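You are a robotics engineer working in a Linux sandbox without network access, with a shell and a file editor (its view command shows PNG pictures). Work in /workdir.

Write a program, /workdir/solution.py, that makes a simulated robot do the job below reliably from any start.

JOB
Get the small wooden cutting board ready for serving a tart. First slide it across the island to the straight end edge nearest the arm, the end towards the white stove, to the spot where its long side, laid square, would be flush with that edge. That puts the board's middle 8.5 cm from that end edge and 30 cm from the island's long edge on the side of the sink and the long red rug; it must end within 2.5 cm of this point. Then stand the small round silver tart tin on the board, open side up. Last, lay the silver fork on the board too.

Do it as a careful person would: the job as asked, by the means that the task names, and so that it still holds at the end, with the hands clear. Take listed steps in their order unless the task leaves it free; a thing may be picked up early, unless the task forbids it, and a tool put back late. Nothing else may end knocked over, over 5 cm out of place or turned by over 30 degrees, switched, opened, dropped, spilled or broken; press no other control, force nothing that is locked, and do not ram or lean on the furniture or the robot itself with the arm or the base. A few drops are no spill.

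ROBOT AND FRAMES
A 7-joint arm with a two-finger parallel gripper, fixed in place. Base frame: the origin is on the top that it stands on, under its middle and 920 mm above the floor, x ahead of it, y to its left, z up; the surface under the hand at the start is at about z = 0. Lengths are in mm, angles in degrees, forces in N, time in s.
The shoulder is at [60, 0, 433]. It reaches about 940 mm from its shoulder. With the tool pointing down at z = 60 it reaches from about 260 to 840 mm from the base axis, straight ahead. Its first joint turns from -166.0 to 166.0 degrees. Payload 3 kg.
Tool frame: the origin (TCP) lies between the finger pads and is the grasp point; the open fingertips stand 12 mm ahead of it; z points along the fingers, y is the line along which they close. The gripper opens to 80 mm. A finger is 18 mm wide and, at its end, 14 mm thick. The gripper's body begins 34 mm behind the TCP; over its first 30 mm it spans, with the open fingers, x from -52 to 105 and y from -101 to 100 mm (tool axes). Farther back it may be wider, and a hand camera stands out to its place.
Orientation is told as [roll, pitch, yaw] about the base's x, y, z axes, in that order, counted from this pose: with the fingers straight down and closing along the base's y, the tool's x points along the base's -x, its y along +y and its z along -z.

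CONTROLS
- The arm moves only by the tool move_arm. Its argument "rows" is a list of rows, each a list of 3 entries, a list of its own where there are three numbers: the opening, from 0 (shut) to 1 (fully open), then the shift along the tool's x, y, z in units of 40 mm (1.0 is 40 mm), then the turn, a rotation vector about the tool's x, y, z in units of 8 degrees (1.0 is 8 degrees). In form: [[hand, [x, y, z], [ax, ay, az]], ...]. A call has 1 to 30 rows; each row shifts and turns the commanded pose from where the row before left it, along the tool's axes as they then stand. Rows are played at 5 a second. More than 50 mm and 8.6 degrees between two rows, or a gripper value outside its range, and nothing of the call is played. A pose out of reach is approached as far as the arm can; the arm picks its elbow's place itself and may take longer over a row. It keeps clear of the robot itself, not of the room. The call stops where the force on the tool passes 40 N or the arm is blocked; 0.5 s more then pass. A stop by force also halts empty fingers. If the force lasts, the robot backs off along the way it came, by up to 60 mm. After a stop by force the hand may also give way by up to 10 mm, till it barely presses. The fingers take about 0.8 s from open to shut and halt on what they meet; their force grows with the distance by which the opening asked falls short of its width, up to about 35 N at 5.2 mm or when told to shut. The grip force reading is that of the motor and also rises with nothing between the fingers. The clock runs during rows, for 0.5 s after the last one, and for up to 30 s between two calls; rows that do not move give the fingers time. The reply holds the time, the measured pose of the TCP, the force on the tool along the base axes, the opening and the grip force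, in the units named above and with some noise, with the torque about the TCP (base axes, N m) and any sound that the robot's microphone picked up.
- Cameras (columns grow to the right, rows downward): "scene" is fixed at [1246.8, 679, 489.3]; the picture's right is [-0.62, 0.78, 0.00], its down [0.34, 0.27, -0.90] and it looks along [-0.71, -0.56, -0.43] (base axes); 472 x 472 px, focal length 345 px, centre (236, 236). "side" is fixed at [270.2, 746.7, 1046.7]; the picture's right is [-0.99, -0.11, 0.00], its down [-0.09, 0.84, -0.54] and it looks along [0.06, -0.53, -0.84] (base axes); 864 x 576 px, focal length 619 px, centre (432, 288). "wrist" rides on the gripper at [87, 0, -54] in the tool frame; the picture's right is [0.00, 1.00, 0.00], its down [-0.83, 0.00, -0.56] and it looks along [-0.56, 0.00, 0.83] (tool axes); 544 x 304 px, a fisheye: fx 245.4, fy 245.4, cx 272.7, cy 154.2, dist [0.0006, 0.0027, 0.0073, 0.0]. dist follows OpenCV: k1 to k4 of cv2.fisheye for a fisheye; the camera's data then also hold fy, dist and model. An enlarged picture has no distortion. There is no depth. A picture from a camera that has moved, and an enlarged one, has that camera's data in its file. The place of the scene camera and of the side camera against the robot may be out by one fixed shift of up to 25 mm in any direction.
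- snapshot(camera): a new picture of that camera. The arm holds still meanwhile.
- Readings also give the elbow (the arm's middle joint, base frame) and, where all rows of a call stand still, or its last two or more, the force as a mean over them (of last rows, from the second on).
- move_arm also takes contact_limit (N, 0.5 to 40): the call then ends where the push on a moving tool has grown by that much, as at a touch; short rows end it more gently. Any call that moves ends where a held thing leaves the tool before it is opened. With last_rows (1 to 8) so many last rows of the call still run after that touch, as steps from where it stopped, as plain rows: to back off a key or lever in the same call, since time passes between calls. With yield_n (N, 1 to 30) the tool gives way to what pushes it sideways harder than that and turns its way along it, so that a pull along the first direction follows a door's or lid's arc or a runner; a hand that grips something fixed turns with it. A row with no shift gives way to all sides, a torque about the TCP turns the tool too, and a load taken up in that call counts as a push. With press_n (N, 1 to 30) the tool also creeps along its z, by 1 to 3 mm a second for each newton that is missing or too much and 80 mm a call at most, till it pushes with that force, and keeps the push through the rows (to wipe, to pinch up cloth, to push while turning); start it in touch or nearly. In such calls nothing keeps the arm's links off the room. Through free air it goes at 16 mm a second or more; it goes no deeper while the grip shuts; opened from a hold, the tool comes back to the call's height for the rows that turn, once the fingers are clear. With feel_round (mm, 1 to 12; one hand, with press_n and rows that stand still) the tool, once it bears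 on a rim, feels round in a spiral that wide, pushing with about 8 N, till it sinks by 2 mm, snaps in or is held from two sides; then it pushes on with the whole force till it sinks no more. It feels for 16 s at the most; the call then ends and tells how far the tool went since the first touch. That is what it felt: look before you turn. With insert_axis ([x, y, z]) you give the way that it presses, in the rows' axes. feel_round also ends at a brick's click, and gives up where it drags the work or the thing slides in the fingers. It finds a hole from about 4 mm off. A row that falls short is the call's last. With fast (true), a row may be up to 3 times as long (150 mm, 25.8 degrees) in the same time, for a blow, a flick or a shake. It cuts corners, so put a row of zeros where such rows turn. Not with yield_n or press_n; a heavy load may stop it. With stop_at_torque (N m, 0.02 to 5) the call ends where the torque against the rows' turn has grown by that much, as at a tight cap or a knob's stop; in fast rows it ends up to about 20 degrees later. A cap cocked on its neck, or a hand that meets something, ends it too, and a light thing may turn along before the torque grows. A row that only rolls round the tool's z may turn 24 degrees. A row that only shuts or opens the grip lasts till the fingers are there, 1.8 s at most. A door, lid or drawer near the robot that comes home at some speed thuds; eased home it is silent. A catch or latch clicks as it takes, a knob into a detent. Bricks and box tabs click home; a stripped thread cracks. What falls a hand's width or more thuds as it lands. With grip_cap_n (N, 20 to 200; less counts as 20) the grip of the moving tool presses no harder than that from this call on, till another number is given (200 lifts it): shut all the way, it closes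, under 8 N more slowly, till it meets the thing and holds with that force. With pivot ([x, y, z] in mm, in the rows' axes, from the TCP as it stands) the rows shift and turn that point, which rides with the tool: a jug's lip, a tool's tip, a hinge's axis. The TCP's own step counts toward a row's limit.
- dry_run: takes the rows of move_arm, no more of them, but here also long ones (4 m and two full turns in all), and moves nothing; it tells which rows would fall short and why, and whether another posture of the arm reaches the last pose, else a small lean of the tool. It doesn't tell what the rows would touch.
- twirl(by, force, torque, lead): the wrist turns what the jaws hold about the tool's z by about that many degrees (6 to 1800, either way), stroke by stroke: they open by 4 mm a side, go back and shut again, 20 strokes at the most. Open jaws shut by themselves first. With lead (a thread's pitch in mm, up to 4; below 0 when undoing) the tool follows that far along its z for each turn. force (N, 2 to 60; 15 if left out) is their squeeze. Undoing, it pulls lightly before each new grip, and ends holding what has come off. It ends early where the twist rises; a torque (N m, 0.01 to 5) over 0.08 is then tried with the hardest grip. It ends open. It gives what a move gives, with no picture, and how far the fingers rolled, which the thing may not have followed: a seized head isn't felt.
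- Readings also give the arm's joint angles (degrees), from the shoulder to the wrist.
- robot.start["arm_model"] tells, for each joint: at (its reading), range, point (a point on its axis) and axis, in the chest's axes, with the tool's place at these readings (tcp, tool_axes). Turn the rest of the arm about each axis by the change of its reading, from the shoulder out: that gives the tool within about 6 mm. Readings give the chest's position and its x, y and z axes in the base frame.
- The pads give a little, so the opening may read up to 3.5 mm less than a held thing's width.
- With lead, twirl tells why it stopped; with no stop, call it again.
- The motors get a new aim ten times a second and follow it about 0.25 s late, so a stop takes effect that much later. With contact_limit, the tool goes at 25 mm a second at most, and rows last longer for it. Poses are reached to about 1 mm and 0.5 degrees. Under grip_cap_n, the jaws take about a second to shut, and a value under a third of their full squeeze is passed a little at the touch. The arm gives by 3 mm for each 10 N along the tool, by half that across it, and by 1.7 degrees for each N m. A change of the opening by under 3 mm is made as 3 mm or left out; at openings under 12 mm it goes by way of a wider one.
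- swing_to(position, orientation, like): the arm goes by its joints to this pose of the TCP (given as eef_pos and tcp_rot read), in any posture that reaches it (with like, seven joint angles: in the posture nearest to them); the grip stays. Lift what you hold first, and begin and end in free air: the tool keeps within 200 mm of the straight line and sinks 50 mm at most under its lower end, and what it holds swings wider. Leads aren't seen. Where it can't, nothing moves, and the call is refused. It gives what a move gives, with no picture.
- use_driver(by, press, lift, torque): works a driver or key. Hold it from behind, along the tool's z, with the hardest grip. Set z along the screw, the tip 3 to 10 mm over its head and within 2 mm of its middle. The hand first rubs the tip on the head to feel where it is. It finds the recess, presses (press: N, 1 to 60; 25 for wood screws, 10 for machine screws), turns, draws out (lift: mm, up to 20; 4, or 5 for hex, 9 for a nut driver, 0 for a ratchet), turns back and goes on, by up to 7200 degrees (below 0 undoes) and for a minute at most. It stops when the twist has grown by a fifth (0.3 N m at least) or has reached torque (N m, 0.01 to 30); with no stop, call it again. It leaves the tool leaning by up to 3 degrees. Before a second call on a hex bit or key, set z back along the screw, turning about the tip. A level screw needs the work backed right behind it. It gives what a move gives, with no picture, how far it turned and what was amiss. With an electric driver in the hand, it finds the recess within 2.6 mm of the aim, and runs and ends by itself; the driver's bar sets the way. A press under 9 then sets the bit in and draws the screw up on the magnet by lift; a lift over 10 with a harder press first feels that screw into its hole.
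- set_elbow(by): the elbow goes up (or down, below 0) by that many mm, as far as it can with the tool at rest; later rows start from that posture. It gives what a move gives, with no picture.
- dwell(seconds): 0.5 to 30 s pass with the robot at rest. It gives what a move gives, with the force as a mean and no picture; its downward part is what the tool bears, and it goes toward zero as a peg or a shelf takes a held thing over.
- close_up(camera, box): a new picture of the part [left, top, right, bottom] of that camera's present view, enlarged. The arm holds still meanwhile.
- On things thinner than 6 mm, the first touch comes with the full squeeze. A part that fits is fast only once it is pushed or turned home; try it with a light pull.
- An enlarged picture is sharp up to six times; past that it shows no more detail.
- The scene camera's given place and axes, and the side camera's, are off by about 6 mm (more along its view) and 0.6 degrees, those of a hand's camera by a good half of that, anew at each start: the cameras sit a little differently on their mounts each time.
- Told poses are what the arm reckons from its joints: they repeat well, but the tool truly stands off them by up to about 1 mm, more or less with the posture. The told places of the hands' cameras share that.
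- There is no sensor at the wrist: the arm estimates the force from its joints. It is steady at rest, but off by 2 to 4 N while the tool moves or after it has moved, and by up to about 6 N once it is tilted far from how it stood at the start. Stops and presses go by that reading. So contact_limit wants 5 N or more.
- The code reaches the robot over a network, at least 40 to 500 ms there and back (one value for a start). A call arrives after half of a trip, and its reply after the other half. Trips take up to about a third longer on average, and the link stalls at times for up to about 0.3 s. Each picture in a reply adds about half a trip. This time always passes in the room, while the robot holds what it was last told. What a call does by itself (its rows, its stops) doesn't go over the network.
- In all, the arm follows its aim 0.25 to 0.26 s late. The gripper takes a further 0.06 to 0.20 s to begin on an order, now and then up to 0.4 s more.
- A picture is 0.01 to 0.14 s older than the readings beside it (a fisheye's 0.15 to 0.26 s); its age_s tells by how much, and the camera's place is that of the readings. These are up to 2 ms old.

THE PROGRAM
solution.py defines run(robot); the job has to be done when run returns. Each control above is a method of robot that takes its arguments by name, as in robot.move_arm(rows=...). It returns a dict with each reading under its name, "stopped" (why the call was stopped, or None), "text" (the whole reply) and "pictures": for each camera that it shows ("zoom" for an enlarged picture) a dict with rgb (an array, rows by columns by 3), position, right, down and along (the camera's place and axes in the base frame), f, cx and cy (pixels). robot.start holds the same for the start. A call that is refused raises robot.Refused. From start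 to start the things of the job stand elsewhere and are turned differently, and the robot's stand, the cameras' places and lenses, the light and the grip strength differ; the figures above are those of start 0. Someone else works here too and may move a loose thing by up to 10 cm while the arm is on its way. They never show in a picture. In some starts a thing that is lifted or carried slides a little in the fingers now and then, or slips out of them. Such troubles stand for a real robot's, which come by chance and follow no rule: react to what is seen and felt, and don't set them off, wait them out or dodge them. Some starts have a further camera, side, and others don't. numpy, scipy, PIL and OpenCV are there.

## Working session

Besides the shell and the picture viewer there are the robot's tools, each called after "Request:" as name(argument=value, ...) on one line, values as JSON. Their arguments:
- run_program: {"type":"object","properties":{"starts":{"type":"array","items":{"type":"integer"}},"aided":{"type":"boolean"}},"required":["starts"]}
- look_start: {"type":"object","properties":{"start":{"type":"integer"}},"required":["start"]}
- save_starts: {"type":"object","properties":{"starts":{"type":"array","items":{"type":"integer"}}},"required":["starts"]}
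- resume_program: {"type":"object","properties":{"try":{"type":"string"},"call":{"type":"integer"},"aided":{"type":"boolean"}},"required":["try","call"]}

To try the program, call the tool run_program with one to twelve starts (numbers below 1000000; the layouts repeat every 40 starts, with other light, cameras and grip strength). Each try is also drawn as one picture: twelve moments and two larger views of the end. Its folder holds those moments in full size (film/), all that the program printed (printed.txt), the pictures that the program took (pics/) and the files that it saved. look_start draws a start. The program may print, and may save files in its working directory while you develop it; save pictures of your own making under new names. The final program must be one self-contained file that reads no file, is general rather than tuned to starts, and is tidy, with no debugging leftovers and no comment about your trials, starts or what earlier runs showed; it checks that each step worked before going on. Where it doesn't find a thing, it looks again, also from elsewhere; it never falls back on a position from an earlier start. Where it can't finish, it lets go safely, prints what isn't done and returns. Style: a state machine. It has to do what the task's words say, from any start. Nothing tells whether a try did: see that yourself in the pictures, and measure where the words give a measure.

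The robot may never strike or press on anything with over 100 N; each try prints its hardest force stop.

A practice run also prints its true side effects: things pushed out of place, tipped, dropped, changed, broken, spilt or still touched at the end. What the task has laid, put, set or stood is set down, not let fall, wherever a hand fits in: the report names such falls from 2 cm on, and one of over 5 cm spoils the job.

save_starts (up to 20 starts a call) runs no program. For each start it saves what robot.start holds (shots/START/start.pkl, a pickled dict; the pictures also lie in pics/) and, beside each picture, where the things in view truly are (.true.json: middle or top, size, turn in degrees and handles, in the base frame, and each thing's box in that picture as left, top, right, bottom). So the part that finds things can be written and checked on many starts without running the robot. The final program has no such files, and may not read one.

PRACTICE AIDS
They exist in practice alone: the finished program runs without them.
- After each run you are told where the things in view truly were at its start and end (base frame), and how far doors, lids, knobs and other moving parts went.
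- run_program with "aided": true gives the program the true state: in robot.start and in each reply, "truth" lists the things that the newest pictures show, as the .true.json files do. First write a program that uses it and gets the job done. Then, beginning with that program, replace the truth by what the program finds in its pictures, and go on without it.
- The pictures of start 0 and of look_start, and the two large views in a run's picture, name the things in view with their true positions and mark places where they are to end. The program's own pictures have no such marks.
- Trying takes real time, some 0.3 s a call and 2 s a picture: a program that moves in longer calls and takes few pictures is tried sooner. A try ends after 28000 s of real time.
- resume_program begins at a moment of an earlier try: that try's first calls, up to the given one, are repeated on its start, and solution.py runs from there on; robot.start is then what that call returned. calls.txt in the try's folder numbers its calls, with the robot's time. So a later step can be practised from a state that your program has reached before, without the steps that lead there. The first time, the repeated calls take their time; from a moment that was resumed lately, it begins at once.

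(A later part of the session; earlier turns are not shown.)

```bash
cd /workdir && cat build.sh && ./build.sh && wc -l solution.py && python -c "import ast;ast.parse(open('solution.py').read())" && cat solution.py | head -420
```

```text
#!/bin/sh
cd /workdir; cat src/[a-z]_*.py > final.py
if [ "$1" = dev ]; then cat final.py dev/devtail.py $2 > solution.py; else cp final.py solution.py; fi
python -c "import solution" && wc -l solution.py
1186 solution.py
1186 solution.py
"""Slide the cutting board to the island's end edge, then put the tart tin and the fork on it.

Everything is found with the hand camera: its pictures are laid flat on the island's top and
searched for the outlines of the things. The state machine is the class Job, at the end:

    SURVEY -> FIND_BOARD -> FIND_THING -> PICK_UP -> CARRY -> SET_DOWN -> FIND_BOARD ... -> END
                 |    ^
              SLIDE_BOARD

Every step leads back to a look, which checks it and so also mends what slipped or was moved.
Lengths are in mm, angles in degrees, forces in N.
"""
from collections import Counter
from contextlib import suppress
from copy import copy
from dataclasses import dataclass, replace
from enum import Enum, auto
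from functools import cached_property
from itertools import product
from typing import Callable

import cv2
import numpy as np
from scipy import fft
from scipy.ndimage import map_coordinates, maximum_filter
from scipy.optimize import least_squares, minimize
from scipy.spatial.transform import Rotation

# The job and its things.
GOAL_FROM_END, GOAL_FROM_SIDE, GOAL_TOLERANCE = 85.0, 300.0, 25.0
BOARD_LENGTH, BOARD_WIDTH, BOARD_TOP = 260.0, 170.0, 22.0
TIN_RIM, TIN_FLOOR, TIN_HEIGHT = 41.5, 26.0, 24.0
FLAT_HEIGHT, CLUTTER_HEIGHT = 9.0, 34.0

# The robot.
UP = np.array([0.0, 0.0, 1.0])
TOOL_DOWN = np.diag([-1.0, 1.0, -1.0])
SHOULDER = np.array([60.0, 0.0, 433.0])
WRIST_BEHIND, WRIST_ASIDE, EASY_STRETCH = 210.7, 88.0, 695.0
TWIST_MIDDLE, EASY_TWIST, EASY_SWIVEL = 45.0, 130.0, 40.0
FINGERTIP, FULL_OPENING, SHUT_GAP = 12.0, 80.0, 0.7
CAMERA_IN_TOOL = np.array([87.0, 0.0, -54.0])
NEAREST_CAMERA = 280.0          # from the shoulder's axis
CLEAR_SIGHT = 22.0              # the middle of the camera's free view, off the tool's z axis

# How it works.
TRAVEL_HEIGHT, HOVER = 120.0, 34.0
TOUCH_FORCE, SLIDE_FORCE = 6.0, 12.0


# ---------------------------------------------------------------------------- geometry

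def turn(axis, degrees):
    return Rotation.from_euler(axis, degrees, degrees=True).as_matrix()


def leaning(about_x, about_y):
    return Rotation.from_rotvec([about_x, about_y, 0], degrees=True).as_matrix()


def heading(degrees):
    """The level unit vector with this bearing."""
    return np.array([np.cos(np.radians(degrees)), np.sin(np.radians(degrees)), 0.0])


def bearing(vector):
    return float(np.degrees(np.arctan2(vector[1], vector[0])))


def wrap(degrees, period=360.0):
    return (degrees + period / 2) % period - period / 2


def at_height(point, z):
    return np.array([point[0], point[1], z], float)


def level_distance(a, b):
    return float(np.hypot(a[0] - b[0], a[1] - b[1]))


def around_shoulder(radius, azimuth, z):
    return at_height(SHOULDER + radius * heading(azimuth), z)


@dataclass(frozen=True)
class Place:
    """A point with a bearing: a frame on the island's top, or the middle of a thing's underside."""
    point: np.ndarray
    yaw: float = 0.0
    score: float = 0.0
    lean: tuple = (0.0, 0.0)

    @cached_property
    def axes(self):
        return leaning(*self.lean) @ turn("z", self.yaw)

    def to_base(self, x, y, z=0.0):
        return self.point + self.axes @ [x, y, z]

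    def from_base(self, points):
        return (points - self.point) @ self.axes

    def board_high(self):
        """Whether a thing here lies flat, as high as the board's top."""
        return self.point[2] >= BOARD_TOP and not any(self.lean)

    def upright(self):
        return Place(at_height(self.point, BOARD_TOP * self.board_high()), self.yaw)


class Grid:
    """A level raster round a place; columns run along its x axis and rows along its y axis."""

    def __init__(self, place, half_x, half_y, cell):
        self.place, self.cell = place, cell
        self.xs = np.arange(-half_x, half_x + cell / 2, cell)
        self.ys = np.arange(-half_y, half_y + cell / 2, cell)
        x, y = np.meshgrid(self.xs, self.ys)
        self.points = (place.point + x[..., None] * heading(place.yaw)
                       + y[..., None] * heading(place.yaw + 90)).astype(np.float32)

    def cells(self, points):
        x, y, _ = np.moveaxis(self.place.from_base(points), -1, 0)
        return (x - self.xs[0]) / self.cell, (y - self.ys[0]) / self.cell

    def point(self, column, row):
        x = self.xs[0] + np.asarray(column, float)[..., None] * self.cell
        y = self.ys[0] + np.asarray(row, float)[..., None] * self.cell
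        return self.place.point + x * heading(self.place.yaw) + y * heading(self.place.yaw + 90)


# ---------------------------------------------------------------------------- pictures

class View:
    """One picture of the hand camera. `mount` is the shared correction of the camera's seat."""

    def __init__(self, picture, tool_point, tool_axes, opening, mount):
        self.picture, self.opening, self.mount = picture, opening, mount
        self.tool_point, self.tool_axes = tool_point, tool_axes

    def camera(self, mount=None):
        mount = self.mount if mount is None else mount
        axes = np.column_stack([self.picture[key] for key in ("right", "down", "along")])
        twist = Rotation.from_rotvec(mount[3:], degrees=True).as_matrix()
        return self.picture["position"] + axes @ mount[:3], axes @ twist

    def rays(self, points):
        position, axes = self.camera()
        return (points - position.astype(points.dtype)) @ axes.astype(points.dtype)

    def pixels(self, points):
        x, y, z = np.moveaxis(self.rays(points), -1, 0)
        if "dist" in self.picture:
            off_axis = np.hypot(x, y) + 1e-6
            angle = np.arctan2(off_axis, z)
            bend = sum(k * angle ** (2 * i + 2) for i, k in enumerate(self.picture["dist"]))
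            scale = angle * (1 + bend) / off_axis
        else:
            scale = 1 / np.maximum(z, 1e-3)
        scale = scale * self.picture["f"]
        return self.picture["cx"] + x * scale, self.picture["cy"] + y * scale

    def behind_hand(self, points):
        """Which points the fingers or the gripper's body hide."""
        eye = (self.camera()[0] - self.tool_point) @ self.tool_axes
        sight = (points - self.tool_point) @ self.tool_axes - eye
        hidden = np.zeros(points.shape[:-1], bool)
        for face in (-13.0, 0.0, 13.0):
            share = (face - eye[0]) / np.minimum(sight[..., 0], -1e-3)
            y = np.abs(eye[1] + share * sight[..., 1]) - self.opening / 2
            z = eye[2] + share * sight[..., 2]
            hidden |= (share < 1) & ((z < -28) | ((z < FINGERTIP + 5) & (y > -7) & (y < 34)))
        return hidden

    def flatten(self, grid):
        """The picture laid on the grid, and where that is really seen."""
        rgb = self.picture["rgb"]
        column, row = (p.astype(np.float32) for p in self.pixels(grid.points))
        rays = self.rays(grid.points)
        seen = ((column > 2) & (column < rgb.shape[1] - 3) & (row > 2) & (row < rgb.shape[0] - 3)
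                & (rays[..., 2] > 0.52 * np.linalg.norm(rays, axis=-1))
                & ~self.behind_hand(grid.points))
        flat = cv2.remap(rgb, column, row, cv2.INTER_LINEAR, borderMode=cv2.BORDER_REPLICATE)
        return flat.astype(np.float32), seen

    def sharpness(self, grid):
        """Pixels per mm on the grid, in the foreshortened direction."""
        sight = grid.points - self.camera()[0].astype(np.float32)
        return self.picture["f"] * np.abs(sight[..., 2]) / np.sum(sight ** 2, axis=-1)


def blur(image, sigma):
    return cv2.GaussianBlur(image, (0, 0), sigma)


def shrink(mask, cells):
    return cv2.erode(mask.astype(np.uint8), np.ones((2 * cells + 1,) * 2, np.uint8)) > 0


def disc(cells):
    return cv2.getStructuringElement(cv2.MORPH_ELLIPSE, (2 * cells + 1,) * 2)


def texture(flat):
    """The fine pattern of a picture, freed of its lighting, as bytes."""
    grey = np.log(flat.mean(axis=-1) + 20)
    fine = blur(grey, 0.8) - blur(grey, 5)
    return np.clip(128 + 45 * fine / np.sqrt(blur(fine ** 2, 12) + 4e-4), 0, 255).astype(np.uint8)


def common_points(first, second, grid):
    """Rays of two views to the same spots of the island's top, with each spot's 2x2 weight."""
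    (flat_a, seen_a), (flat_b, seen_b) = first.flatten(grid), second.flatten(grid)
    sharp = np.minimum(first.sharpness(grid), second.sharpness(grid)) > 0.18
    wooden = flat_a[..., 1] - flat_a[..., 2] > 12
    image_a, image_b = texture(flat_a), texture(flat_b)
    mask = (shrink(seen_a & seen_b, 10) & sharp & wooden).astype(np.uint8)
    start = cv2.goodFeaturesToTrack(image_a, 400, 0.02, 8, mask=mask, blockSize=9)
    if start is None:
        return None
    flow = dict(winSize=(21, 21), maxLevel=1)
    end = cv2.calcOpticalFlowPyrLK(image_a, image_b, start, None, **flow)[0]
    back = cv2.calcOpticalFlowPyrLK(image_b, image_a, end, None, **flow)[0]
    start, end, back = start[:, 0], end[:, 0], back[:, 0]
    kept, weights = [], []
    for i in np.flatnonzero(np.linalg.norm(back - start, axis=1) < 0.5):
        patch_a, patch_b = (cv2.getRectSubPix(image, (21, 21), tuple(map(float, p[i]))).astype(float)
                            for image, p in ((image_a, start), (image_b, end)))
        if min(patch_a.std(), patch_b.std()) > 1 and np.corrcoef(patch_a.ravel(), patch_b.ravel())[0, 1] > 0.8:
            slopes = np.stack([g.ravel() for g in np.gradient(patch_a)[::-1]])
            values, vectors = np.linalg.eigh(slopes @ slopes.T)
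            kept.append(i)
            weights.append(np.sqrt(np.abs(values) / values[1])[:, None] * vectors.T)
    if not kept:
        return None
    return first.rays(grid.point(*start[kept].T)), second.rays(grid.point(*end[kept].T)), np.array(weights)


def calibrate(views, mount):
    """Correct the camera's seat, in place, so that the views agree on the island's grain."""
    grid = Grid(Place(np.array([350.0, 0.0, 0.0])), 650, 900, 2.0)

    def on_top(view, rays, guess):
        position, axes = view.camera(guess)
        rays = rays @ axes.T
        return position[:2] - rays[:, :2] * (position[2] / rays[:, 2:])

    def misfit(guess):
        parts = [6 * guess / [3, 3, 7, 0.35, 0.35, 0.35]]
        for first, second, (rays_a, rays_b, weights) in pairs:
            apart = on_top(first, rays_a, guess) - on_top(second, rays_b, guess)
            apart = np.einsum("nij,nj->ni", weights, apart)
            size = np.sum(apart ** 2, axis=1, keepdims=True) + 1e-9
            parts.append((apart * np.sqrt(np.log1p(size / 0.5) / size) * 2).ravel())
        return np.concatenate(parts)

    for _ in range(2):
        pairs = [(a, b, common_points(a, b, grid)) for a, b in zip(views, views[1:])]
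        pairs = [pair for pair in pairs if pair[2] is not None]
        mount[:] = least_squares(misfit, mount, x_scale=[3, 3, 7, 0.35, 0.35, 0.35]).x


# ---------------------------------------------------------------------------- outlines

def yellowness(flat):
    """High on the island's wood; low on metal, cloth, rug and floor."""
    return flat[..., 1] - flat[..., 2]


def darkness(flat):
    """Low on the board's pale top; higher in the shade round it."""
    return -flat[..., 0]


@dataclass
class Outline:
    """Points on a thing's edges with their outward normals, both as complex numbers."""
    points: np.ndarray
    normals: np.ndarray
    height: float
    period: float       # the turn after which it looks the same; 0 if it is round
    tone: Callable      # what rises from the thing to its surroundings
    tone_share: float   # how much that rise counts, against edges of any kind

    def at(self, place, height=0.0):
        """Its points in the base frame, that high over the thing's underside."""
        return place.to_base(0, 0, height) + np.column_stack([self.points.real, self.points.imag]) @ place.axes.T[:2]


def polygon(corners, step):
    """Points and normals along the sides of a polygon that runs anticlockwise."""
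    points, normals = [], []
    for a, b in zip(corners, np.roll(corners, -1)):
        count = max(1, round(abs(b - a) / step))
        points += list(a + (b - a) * (np.arange(count) + 0.5) / count)
        normals += [-1j * (b - a) / abs(b - a)] * count
    return np.array(points), np.array(normals)


def mirrored(half):
    """The whole polygon from its half on the positive side, given from the rear end forwards."""
    half = np.array([complex(*corner) for corner in half])
    return np.concatenate([half.conj(), half[::-1]])


def circle(radius):
    normals = np.exp(2j * np.pi * np.arange(72) / 72)
    return radius * normals, normals


FORK_SIDE = [(-95, 4), (-82, 8.7), (26, 3.2), (43, 12), (95, 12)]
TINES = [(52, 12), (95, 12), (95, 8.6), (53, 8.6), (53, 5.1), (95, 5.1), (95, 1.7), (53, 1.7)]
BOARD_SIDE = [(-BOARD_LENGTH / 2, BOARD_WIDTH / 2), (BOARD_LENGTH / 2, BOARD_WIDTH / 2)]

BOARD = Outline(*polygon(mirrored(BOARD_SIDE), 3), BOARD_TOP - 1, 180, darkness, 0.65)
TIN = Outline(*circle(TIN_RIM), TIN_HEIGHT, 0, yellowness, 0.6)
TIN_INSIDE = Outline(*circle(TIN_FLOOR), 2, 0, yellowness, 0.0)
FORK = Outline(*polygon(mirrored(FORK_SIDE), 2), 4, 360, yellowness, 0.7)
FORK_TINES = Outline(*polygon(mirrored(TINES), 1.5), 6, 360, yellowness, 0.3)


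def slope(image, sigma):
    smooth = blur(image, sigma)
    return (cv2.Sobel(smooth, -1, 1, 0) + 1j * cv2.Sobel(smooth, -1, 0, 1)) / 8


def blend(views, grid, measure):
    """The mean over the views of what `measure` makes of each, the sharper views counting more."""
    total, weights = 0.0, np.float32(1e-6)
    for view in views:
        flat, seen = view.flatten(grid)
        weight = shrink(seen, 3) * view.sharpness(grid) ** 3
        if weight.any():
            exposure = 150 / max(np.median(flat[seen][:, 1]), 30)
            total = total + measure(flat * np.float32(exposure)) * weight
            weights = weights + weight
    seen = np.broadcast_to(weights > 1e-5, grid.points.shape[:2])
    return total / weights * seen, seen


def climb(score, place_for, start, steps):
    """The place of the best score that small changes of the start's values lead to."""
    found = minimize(lambda values: -score(place_for(*values)), start, method="Nelder-Mead",
                     options=dict(initial_simplex=np.vstack([start, start + np.diag(steps)]), xatol=0.1, fatol=1e-3))
    return replace(place_for(*found.x), score=-found.fun)


class Matcher:
    """Looks for one outline in the edges that several views agree on, round a given place."""

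    def __init__(self, outline, views, place, half_x, half_y, cell):
        self.outline, self.level, self.eye = outline, place.point[2], views[0].camera()[0]
        self.grid = Grid(Place(place.point + outline.height * UP, place.yaw), half_x, half_y, cell)
        fields, seen = blend(views, self.grid, self.edges)
        self.fields = np.broadcast_to(fields, (2, *seen.shape)).astype(np.complex64)

    def edges(self, flat):
        """Two fields: the rise of the outline's tone, and edges of any kind as doubled angles."""
        wide = max(4.0, 10 / self.grid.cell)
        channels = yellowness(flat), 0.6 * flat.mean(axis=-1), 0.6 * (flat[..., 0] - flat[..., 1])
        slopes = [slope(channel, 1.0) for channel in channels]
        energy = sum(np.abs(s) ** 2 for s in slopes)
        lines = sum(s ** 2 for s in slopes) / (energy + blur(energy, wide) + 2.0)
        lines -= blur(lines.real, wide) + 1j * blur(lines.imag, wide)
        rise = slope(self.outline.tone(flat), 1.0)
        energy = np.abs(rise) ** 2
        rise /= np.sqrt(energy + blur(energy, wide) + 4.0)
        return np.stack([self.outline.tone_share * rise, 1.5 * (1 - self.outline.tone_share) * lines])

    def turned(self, yaw):
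        spin = np.exp(1j * np.radians(yaw - self.grid.place.yaw))
        return self.outline.points * spin / self.grid.cell, self.outline.normals * spin

    def in_line(self, points, z):
        """Where the first view's lines of sight through these points pass that height."""
        sight = points - self.eye
        return self.eye + sight * (z - self.eye[2]) / sight[..., 2:]

    def score(self, place):
        """How well the outline fits at that place: near 0 by chance, near 1 at best."""
        on_grid = self.in_line(self.outline.at(place, self.outline.height), self.grid.place.point[2])
        rise, lines = (map_coordinates(field, self.grid.cells(on_grid)[::-1], order=1) for field in self.fields)
        _, normals = self.turned(place.yaw)
        return float(np.mean(rise * normals.conj() + lines * normals.conj() ** 2).real)

    def refine(self, place):
        """The best fit next to that place."""
        def moved(x, y, yaw):
            return replace(place, point=place.point + [x, y, 0], yaw=place.yaw + yaw * bool(self.outline.period))

        return climb(self.score, moved, np.zeros(3), [self.grid.cell, self.grid.cell, 1.0])

    def search(self, count=1, allowed=None):
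        """The best places for the outline, the best first."""
        rows, columns = self.fields.shape[1:]
        margin = int(np.abs(self.outline.points).max() / self.grid.cell) + 2
        shape = [fft.next_fast_len(max(n, margin) + margin) for n in (rows, columns)]
        spectra = fft.fft2(self.fields, shape)
        best, best_yaw = np.full((rows, columns), -1.0), np.zeros((rows, columns))
        for yaw in self.grid.place.yaw + np.arange(0, self.outline.period or 1, 2.0):
            cells, normals = self.turned(yaw)
            index = np.round(cells.imag).astype(int), np.round(cells.real).astype(int)
            kernels = np.zeros((2, *shape), np.complex64)
            np.add.at(kernels[0], index, normals / len(cells))
            np.add.at(kernels[1], index, normals ** 2 / len(cells))
            fit = fft.ifft2((spectra * fft.fft2(kernels).conj()).sum(axis=0)).real[:rows, :columns]
            best_yaw[fit > best] = yaw
            best = np.maximum(best, fit)
        if allowed is not None:
            best[~allowed(self.grid.points)] = -1
        peaks = np.argwhere(best == maximum_filter(best, 2 * int(30 / self.grid.cell) + 1))
        peaks = peaks[np.argsort(-best[tuple(peaks.T)])[:count]]
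        places = [self.refine(Place(at_height(self.grid.point(column, row), self.level), best_yaw[row, column]))
                  for row, column in peaks]
        return sorted(places, key=lambda place: -place.score)


def find_lean(outer, inner, place, foot):
    """A better place than this level one, if the thing leans on something low with its foot on the island.
```

```bash
cd /workdir && sed -n 420,800p solution.py
```

```text
    """A better place than this level one, if the thing leans on something low with its foot on the island.
    It takes the matchers of the thing's outline and of its detail, and the foot's distance from its middle."""
    def leaned(x, y, pitch, other):
        yaw, roll = (place.yaw + other / 4, 0) if outer.outline.period else (place.yaw, other)
        lean = tuple(turn("z", yaw)[:2, :2] @ [roll, pitch])
        rise = outer.outline.height * leaning(*lean)[:, 2]
        height = foot * np.sin(np.radians(np.hypot(*lean))) + rise[2]
        middle = outer.in_line(place.point + [x, y, outer.outline.height], height)
        return Place(middle - rise, yaw, lean=lean)

    def score(guess):
        return outer.score(guess) + inner.score(guess)

    shifts, angles = range(-6, 7, 3), range(-28, 29, 7)
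    starts = sorted(product(shifts, shifts, angles, angles), key=lambda start: -score(leaned(*start)))
    best = max((climb(score, leaned, np.array(start), [1, 1, 3, 3]) for start in starts[:8]), key=score)
    best = replace(best, score=outer.score(best))
    return best if best.score > max(place.score, 0.6) and 6 < np.hypot(*best.lean) < 45 else place


def wood_share(flat):
    return yellowness(flat) / (flat[..., 1] + 1)


def woodiness(views, place, half_x, half_y):
    """How strongly a patch is coloured like wood."""
    share, seen = blend(views, Grid(place, half_x, half_y, 3.0), wood_share)
    return float(np.median(share[seen])) if seen.any() else 0.0


def same_grain(before, now, board):
    """Whether two views show the board's mottled top in the same place."""
    def mottling(flat):
        grey = np.log(flat.mean(axis=-1) + 20)
        fine = blur(grey, 1.2) - blur(grey, 5)
        return fine / np.sqrt(blur(fine ** 2, 8) + 1e-6)

    grid = Grid(Place(board.to_base(0, 0, BOARD_TOP), board.yaw), BOARD_LENGTH / 2 - 10, BOARD_WIDTH / 2 - 10, 1.0)
    (flat_a, seen_a), (flat_b, seen_b) = before.flatten(grid), now.flatten(grid)
    both = shrink(seen_a & seen_b & (now.sharpness(grid) > 0.8), 4)
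    first, second = mottling(flat_a), mottling(flat_b)[both]
    return both.sum() > 1000 and any(np.corrcoef(np.roll(first, shift, (0, 1))[both], second)[0, 1] > 0.28
                                     for shift in product(range(-6, 7), repeat=2))

# ---------------------------------------------------------------------------- the island

def drop_off(views, grid, direction):
    """At each cell, how sharply the wood's colour ends on going that way (1 is +x, 1j is +y)."""
    fall, seen = blend(views, grid, lambda flat: -(slope(yellowness(flat), 1.2) * np.conj(direction)).real)
    return fall * seen


def fit_edge(along, across, fall, degree):
    """A polynomial through the steepest fall of each line of `fall`, and the share that lies on it."""
    strong = fall.max(axis=1) > 0.3 * np.percentile(fall.max(axis=1), 75)
    along, found = along[strong], across[fall.argmax(axis=1)][strong]
    if len(along) < 20:
        return None, 0.0
    picks = np.random.default_rng(0)
    trials = [np.polyfit(along[i], found[i], degree)
              for i in (picks.choice(len(along), degree + 1, replace=False) for _ in range(200))]
    near = max((np.abs(np.polyval(trial, along) - found) < 3 for trial in trials), key=np.sum)
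    return np.polyfit(along[near], found[near], degree), near.sum() / len(fall)


def guess_goal(views):
    """A first goal from afar. Its x axis runs along the end edge, away from the sink's side,
    and its y axis points over the end edge, which lies across the wood's grain."""
    foot = at_height(SHOULDER, 0)
    grain, seen = blend(views, Grid(Place(foot), 700, 700, 3.0),
                        lambda flat: np.exp(2j * np.angle(slope(flat[..., 0], 1.0))) * (yellowness(flat) > 45))
    across_grain = np.degrees(np.angle(np.sum(grain * seen))) / 2
    ends = []
    for yaw in (across_grain, across_grain + 180):
        grid = Grid(Place(foot + 750 * heading(yaw + 90), yaw), 350, 400, 4.0)
        profile = blur(drop_off(views, grid, 1j), 1.5).mean(axis=1)
        ends.append(Place(grid.place.to_base(0, grid.ys[profile.argmax()]), yaw, profile.max()))
    end = max(ends, key=lambda place: place.score)
    grid = Grid(Place(end.to_base(-500, -GOAL_FROM_END), end.yaw), 400, 40, 4.0)
    profile = blur(drop_off(views, grid, -1), 1.5).mean(axis=0)
    if min(end.score, profile.max()) < 1.5:
        return None
    return Place(grid.place.to_base(grid.xs[profile.argmax()] + GOAL_FROM_SIDE, 0), end.yaw)


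def measure_goal(views, goal):
    """The goal from a fit of the straight end edge and the bowed long edge; None if they don't show."""
    grid = Grid(Place(goal.to_base(50, GOAL_FROM_END), goal.yaw), 300, 45, 1.5)
    line, share = fit_edge(grid.xs, grid.ys, drop_off(views, grid, 1j).T, 1)
    if share < 0.3:
        return None
    end = Place(grid.place.to_base(0, line[1]), goal.yaw + np.degrees(np.arctan(line[0])))
    grid = Grid(Place(end.to_base(-50 - GOAL_FROM_SIDE, -GOAL_FROM_END), end.yaw), 60, 75, 1.5)
    line, share = fit_edge(grid.ys, grid.xs, drop_off(views, grid, -1), 1)
    if share < 0.4:
        return None
    return Place(grid.place.to_base(line[1] + GOAL_FROM_SIDE, 0), end.yaw)


def on_island(goal, points, margin=0.0):
    x, y, _ = np.moveaxis(goal.from_base(points), -1, 0)
    return (y < GOAL_FROM_END - margin) & (x > margin - GOAL_FROM_SIDE)


def on_board(board, points, margin=0.0):
    x, y, _ = np.moveaxis(np.abs(board.from_base(points)), -1, 0)
    return (x < BOARD_LENGTH / 2 - margin) & (y < BOARD_WIDTH / 2 - margin)


class Heights:
    """A map of how high things stand on the island, for keeping the hand and its load clear of them."""

    def __init__(self, goal, least_wood):
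        self.goal, self.least_wood = goal, least_wood
        self.grid = Grid(Place(goal.to_base(290, -280), goal.yaw), 720, 420, 2.0)
        self.map = np.zeros(self.grid.points.shape[:2], np.float32)

    def update(self, views):
        """What breaks the run of the grain over some width is a tall thing; what just isn't wood is a flat one."""
        across, seen = blend(views, self.grid, lambda flat: np.abs(slope(np.log(flat.mean(axis=-1) + 20), 1.0).imag))
        wood, _ = blend(views, self.grid, wood_share)
        seen = seen & (np.max([view.sharpness(self.grid) for view in views], axis=0) > 0.3)
        inside = seen & on_island(self.goal, self.grid.points, 20)
        breaks = inside & (blur(np.asarray(across, np.float32), 2.5) > 0.028)
        tall = cv2.dilate(cv2.erode(breaks.astype(np.uint8), disc(5)), disc(10)) > 0
        self.map[seen] = np.where(tall, CLUTTER_HEIGHT, FLAT_HEIGHT * (inside & (wood < self.least_wood)))[seen]

    def marked(self, outline, place, height, margin=0.0):
        """A copy of the map that has this height within the outline, and for a margin round it."""
        corners = np.round(np.column_stack(self.grid.cells(outline.at(place)))).astype(np.int32)
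        mask = cv2.fillPoly(np.zeros(self.map.shape, np.uint8), [corners], 1)
        mask = cv2.dilate(mask, disc(round(margin / self.grid.cell)))
        marked = copy(self)
        marked.map = np.where(mask, np.float32(height), self.map)
        return marked

    def under(self, points):
        return map_coordinates(self.map, self.grid.cells(points)[::-1], order=0)

    def overlap(self, points):
        """A cost for how far the points would dip into things."""
        return float(np.maximum(self.under(points) - points[:, 2], 0).sum()) / 5

    def barest_way(self, start, end, radius):
        """Two points between start and end that lead a thing of this radius over bare top, inside the edge."""
        def cost(corners):
            path = np.array([start, *corners, end])
            spots = np.linspace(path[:-1], path[1:], 20)
            clutter = spread.under(spots.reshape(-1, 3)).reshape(20, -1).mean(axis=0)
            return np.linalg.norm(np.diff(path, axis=0), axis=1) @ (1 + clutter / 3)

        spread = copy(self)
        spread.map = blur(self.map, 0.4 * radius / self.grid.cell)
        first, last = self.goal.from_base(start)[0], self.goal.from_base(end)[0]
        choices = [[self.goal.to_base(first + share * (last - first), y)
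                    for share in shares for y in range(-60, -341, -40)] for shares in ((0.2, 0.3), (0.45, 0.6))]
        return min(product(*choices), key=cost)


# ---------------------------------------------------------------------------- the arm

@dataclass
class Pose:
    """The tool's point, and its axes as columns."""
    point: np.ndarray
    axes: np.ndarray

    def raised(self, by):
        return Pose(self.point + by * UP, self.axes)

    def at_least(self, height):
        return self.raised(max(height - self.point[2], 0))

    def backed(self, by):
        return Pose(self.point - by * self.axes[:, 2], self.axes)

    def at(self, place):
        """This pose, given in a thing's own frame, for the thing lying at that place."""
        return Pose(place.to_base(*self.point), place.axes @ self.axes)

    def to_base(self, points):
        return self.point + points @ self.axes.T

    def resembles(self, other):
        return level_distance(self.point, other.point) < 15 and np.trace(self.axes.T @ other.axes) > 2.85

    def azimuth(self):
        return bearing(self.point - SHOULDER)

    def attitude(self):
        """As seen from the shoulder: the tool's lean (two parts of a rotation vector) and its twist."""
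        local = turn("z", -self.azimuth()) @ self.axes @ TOOL_DOWN
        _, _, sine, cosine = Rotation.from_matrix(local).as_quat()
        twist = wrap(2 * np.degrees(np.arctan2(sine, cosine)) - TWIST_MIDDLE) + TWIST_MIDDLE
        lean = Rotation.from_matrix(local @ turn("z", -twist)).as_rotvec(degrees=True)
        return np.array([lean[0], lean[1], twist])

    def strain(self):
        """0 where the arm is at ease, rising towards the limits of its reach and its twist."""
        z = self.axes[:, 2]
        to_shoulder = SHOULDER - self.point + WRIST_BEHIND * z
        along = to_shoulder @ z
        stretch = np.hypot(along, np.linalg.norm(to_shoulder - along * z) - WRIST_ASIDE)
        twist = abs(self.attitude()[2] - TWIST_MIDDLE)
        return (max(stretch - EASY_STRETCH, 0) / 4) ** 2 + (max(twist - EASY_TWIST, 0) / 4) ** 2


def camera_pose(camera, azimuth, lean):
    """The pose that has the camera at that point, facing that way, the tool leaning out by `lean`."""
    axes = turn("z", azimuth) @ turn("y", -lean) @ TOOL_DOWN
    return Pose(camera - axes @ CAMERA_IN_TOOL, axes)


def viewpoint(target, height, swing=0.0):
    """A pose in reach from which the camera looks steeply down on the target, past the fingers."""
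    azimuth = bearing(target - SHOULDER) + swing
    spot = target - 0.3 * height * heading(azimuth)
    for radius in np.arange(max(level_distance(spot, SHOULDER), NEAREST_CAMERA), 0, -10):
        camera = around_shoulder(radius, bearing(spot - SHOULDER), height)
        tilt = np.degrees(np.arctan2((target - camera) @ heading(azimuth), height))
        pose = camera_pose(camera, azimuth, tilt - CLEAR_SIGHT)
        if pose.strain() < 1:
            break
    return pose


def arc(start, end):
    """Poses from one to another, round the shoulder, turning evenly and never through the wrist's stop."""
    first, last = (np.array([level_distance(pose.point, SHOULDER), pose.azimuth(), pose.point[2], *pose.attitude()])
                   for pose in (start, end))
    swing = abs(last[1] - first[1]) + abs(last[5] - first[5])
    way = []
    for radius, azimuth, z, roll, pitch, twist in np.linspace(first, last, 2 + int(swing / 24))[1:]:
        axes = turn("z", azimuth) @ leaning(roll, pitch) @ turn("z", twist) @ TOOL_DOWN
        way.append(Pose(around_shoulder(radius, azimuth, z), axes))
    return way


def swivel(start, point, twist):
    """Poses on a straight line to a point that add this twist about the vertical, so that a load stays level."""
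    return [Pose(spot, turn("z", bearing(spot - SHOULDER) - start.azimuth() + part) @ start.axes)
            for spot, part in zip(np.linspace(start.point, point, 4)[1:], np.linspace(0, twist, 4)[1:])]


def finger_points(opening):
    return np.array([(x, side * (opening / 2 + y), z) for side in (-1, 1) for x in (-9, 9)
                     for y, z in ((0, FINGERTIP), (14, FINGERTIP), (26, -20))])


def hand_points(opening):
    """Points on the underside of the fingers and, with some room to spare, of the hand and its camera."""
    body = product((-20, 0, 20), range(-100, 101, 10), [-30])
    back = product([-52], range(-40, 41, 20), [-42])
    camera = product((90, 105), (-22, 0, 22), [-36])
    return np.vstack([finger_points(opening), [*body, *back, *camera]])


def tip_height(axes, opening):
    """How high the tool's point is when a fingertip of the hand, turned like this, meets the top."""
    return float(np.max(-finger_points(opening) @ axes[2]))


class Arm:
    """The robot's controls in terms of poses and views."""

    def __init__(self, robot):
        self.robot, self.reading = robot, robot.start
        self.opening = FULL_OPENING
        self.mount = np.zeros(6)

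    @property
    def pose(self):
        return Pose(np.array(self.reading["eef_pos"], float), turn("xyz", self.reading["tcp_rot"]) @ TOOL_DOWN)

    @property
    def gap(self):
        return self.reading["finger_gap"]

    def row(self, shift=np.zeros(3), rotation=np.zeros(3)):
        return [self.opening / FULL_OPENING, (shift / 40).tolist(), (rotation / 8).tolist()]

    def rows(self, way, step, spin):
        rows, pose = [], self.pose
        for target in way:
            shift = target.point - pose.point
            rotation = Rotation.from_matrix(pose.axes.T @ target.axes).as_rotvec(degrees=True)
            count = 1 + int(max(np.linalg.norm(shift) / step, np.linalg.norm(rotation) / spin))
            for i in range(count):
                axes = pose.axes @ Rotation.from_rotvec(rotation * i / count, degrees=True).as_matrix()
                rows.append(self.row(shift @ axes / count, rotation / count))
            pose = target
        return rows

    def play(self, rows, **options):
        """Play rows, in as many calls as they need; False if a call was stopped."""
        for first in range(0, len(rows), 30):
            self.reading = self.robot.move_arm(rows=rows[first:first + 30], **options)
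            if self.reading["stopped"]:
                return False
        return True

    def stay(self, count, **options):
        """Rows that don't move: they give the fingers time, and bring a new reading."""
        self.play([self.row()] * count, **options)

    def can_follow(self, way):
        rows = self.rows(way, np.inf, np.inf)
        return "every row is in reach" in self.robot.dry_run(rows=rows[:30])["text"]

    def follow(self, way, step=45, **options):
        return self.play(self.rows(way, step, 8), **options)

    def route(self, pose):
        """The way of the empty hand to a pose: over the things on the island, and down along the fingers."""
        over = pose.backed(max(TRAVEL_HEIGHT - pose.point[2], 0))
        clear = self.pose.at_least(TRAVEL_HEIGHT)
        return [clear, *arc(clear, over), pose]

    def move(self, way, step=45):
        """Go this way through free air and come to rest; False if the hand didn't arrive."""
        for rest in (way, way[-1:]):
            if not self.play(self.rows(rest, step, 8) + [self.row()] * 2):
                return False
            miss = np.linalg.norm(self.pose.point - way[-1].point)
            if miss < 2 or miss > 40:
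                break
        return miss < 5

    def right_elbow(self):
        """If the elbow has wandered to one side, bring it back over the arm, with the tool where it is."""
        joints = self.reading["joint angles"]
        if abs(joints[2]) > EASY_SWIVEL:
            like = [self.pose.azimuth(), joints[1] * np.cos(np.radians(joints[2])), 0, joints[3], 0, *joints[5:]]
            with suppress(self.robot.Refused):
                self.reading = self.robot.swing_to(position=self.reading["eef_pos"],
                                                   orientation=self.reading["tcp_rot"], like=like)

    def feel(self, pose, beyond=0.0):
        """Creep to a pose, and on downwards, till the hand meets something or loses what it holds.
        Returns its height over the pose then."""
        for _ in range(4):
            before = self.pose.point
            arrived = self.follow([pose.raised(-beyond)], step=2.5, contact_limit=TOUCH_FORCE)
            height = self.pose.point[2] - pose.point[2]
            if arrived or abs(height) < 2 or np.linalg.norm(self.pose.point - before) < 2 or self.gap < SHUT_GAP:
                break
        return height

    def grip(self, opening):
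        if opening != self.opening:
            self.opening = opening
            self.stay(3)

    def view(self, reply, name):
        return View(reply["pictures"][name], self.pose.point, self.pose.axes, self.gap, self.mount)

    def snap(self):
        return self.view(self.robot.snapshot(camera="wrist"), "wrist")

    def look(self, pose):
        self.opening = FULL_OPENING
        self.move(self.route(pose))
        self.right_elbow()
        return self.snap()

    def zoom(self, view, point, radius):
        """An enlarged picture of what lies round a point in the present view."""
        centre = np.array(view.pixels(point))
        half = view.picture["f"] * radius / np.linalg.norm(view.rays(point))
        size = np.array(view.picture["rgb"].shape[1::-1])
        low, high = np.clip(centre - half, 0, size - 40), np.clip(centre + half, 40, size)
        return self.view(self.robot.close_up(camera="wrist", box=[int(n) for n in (*low, *high)]), "zoom")


# ---------------------------------------------------------------------------- the things

@dataclass
class Grip:
    """A way to take a thing, as poses in the thing's own frame."""
    take: Pose      # as the jaws close
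    hold: Pose      # with the thing level, once the jaws have lined it up with themselves
```

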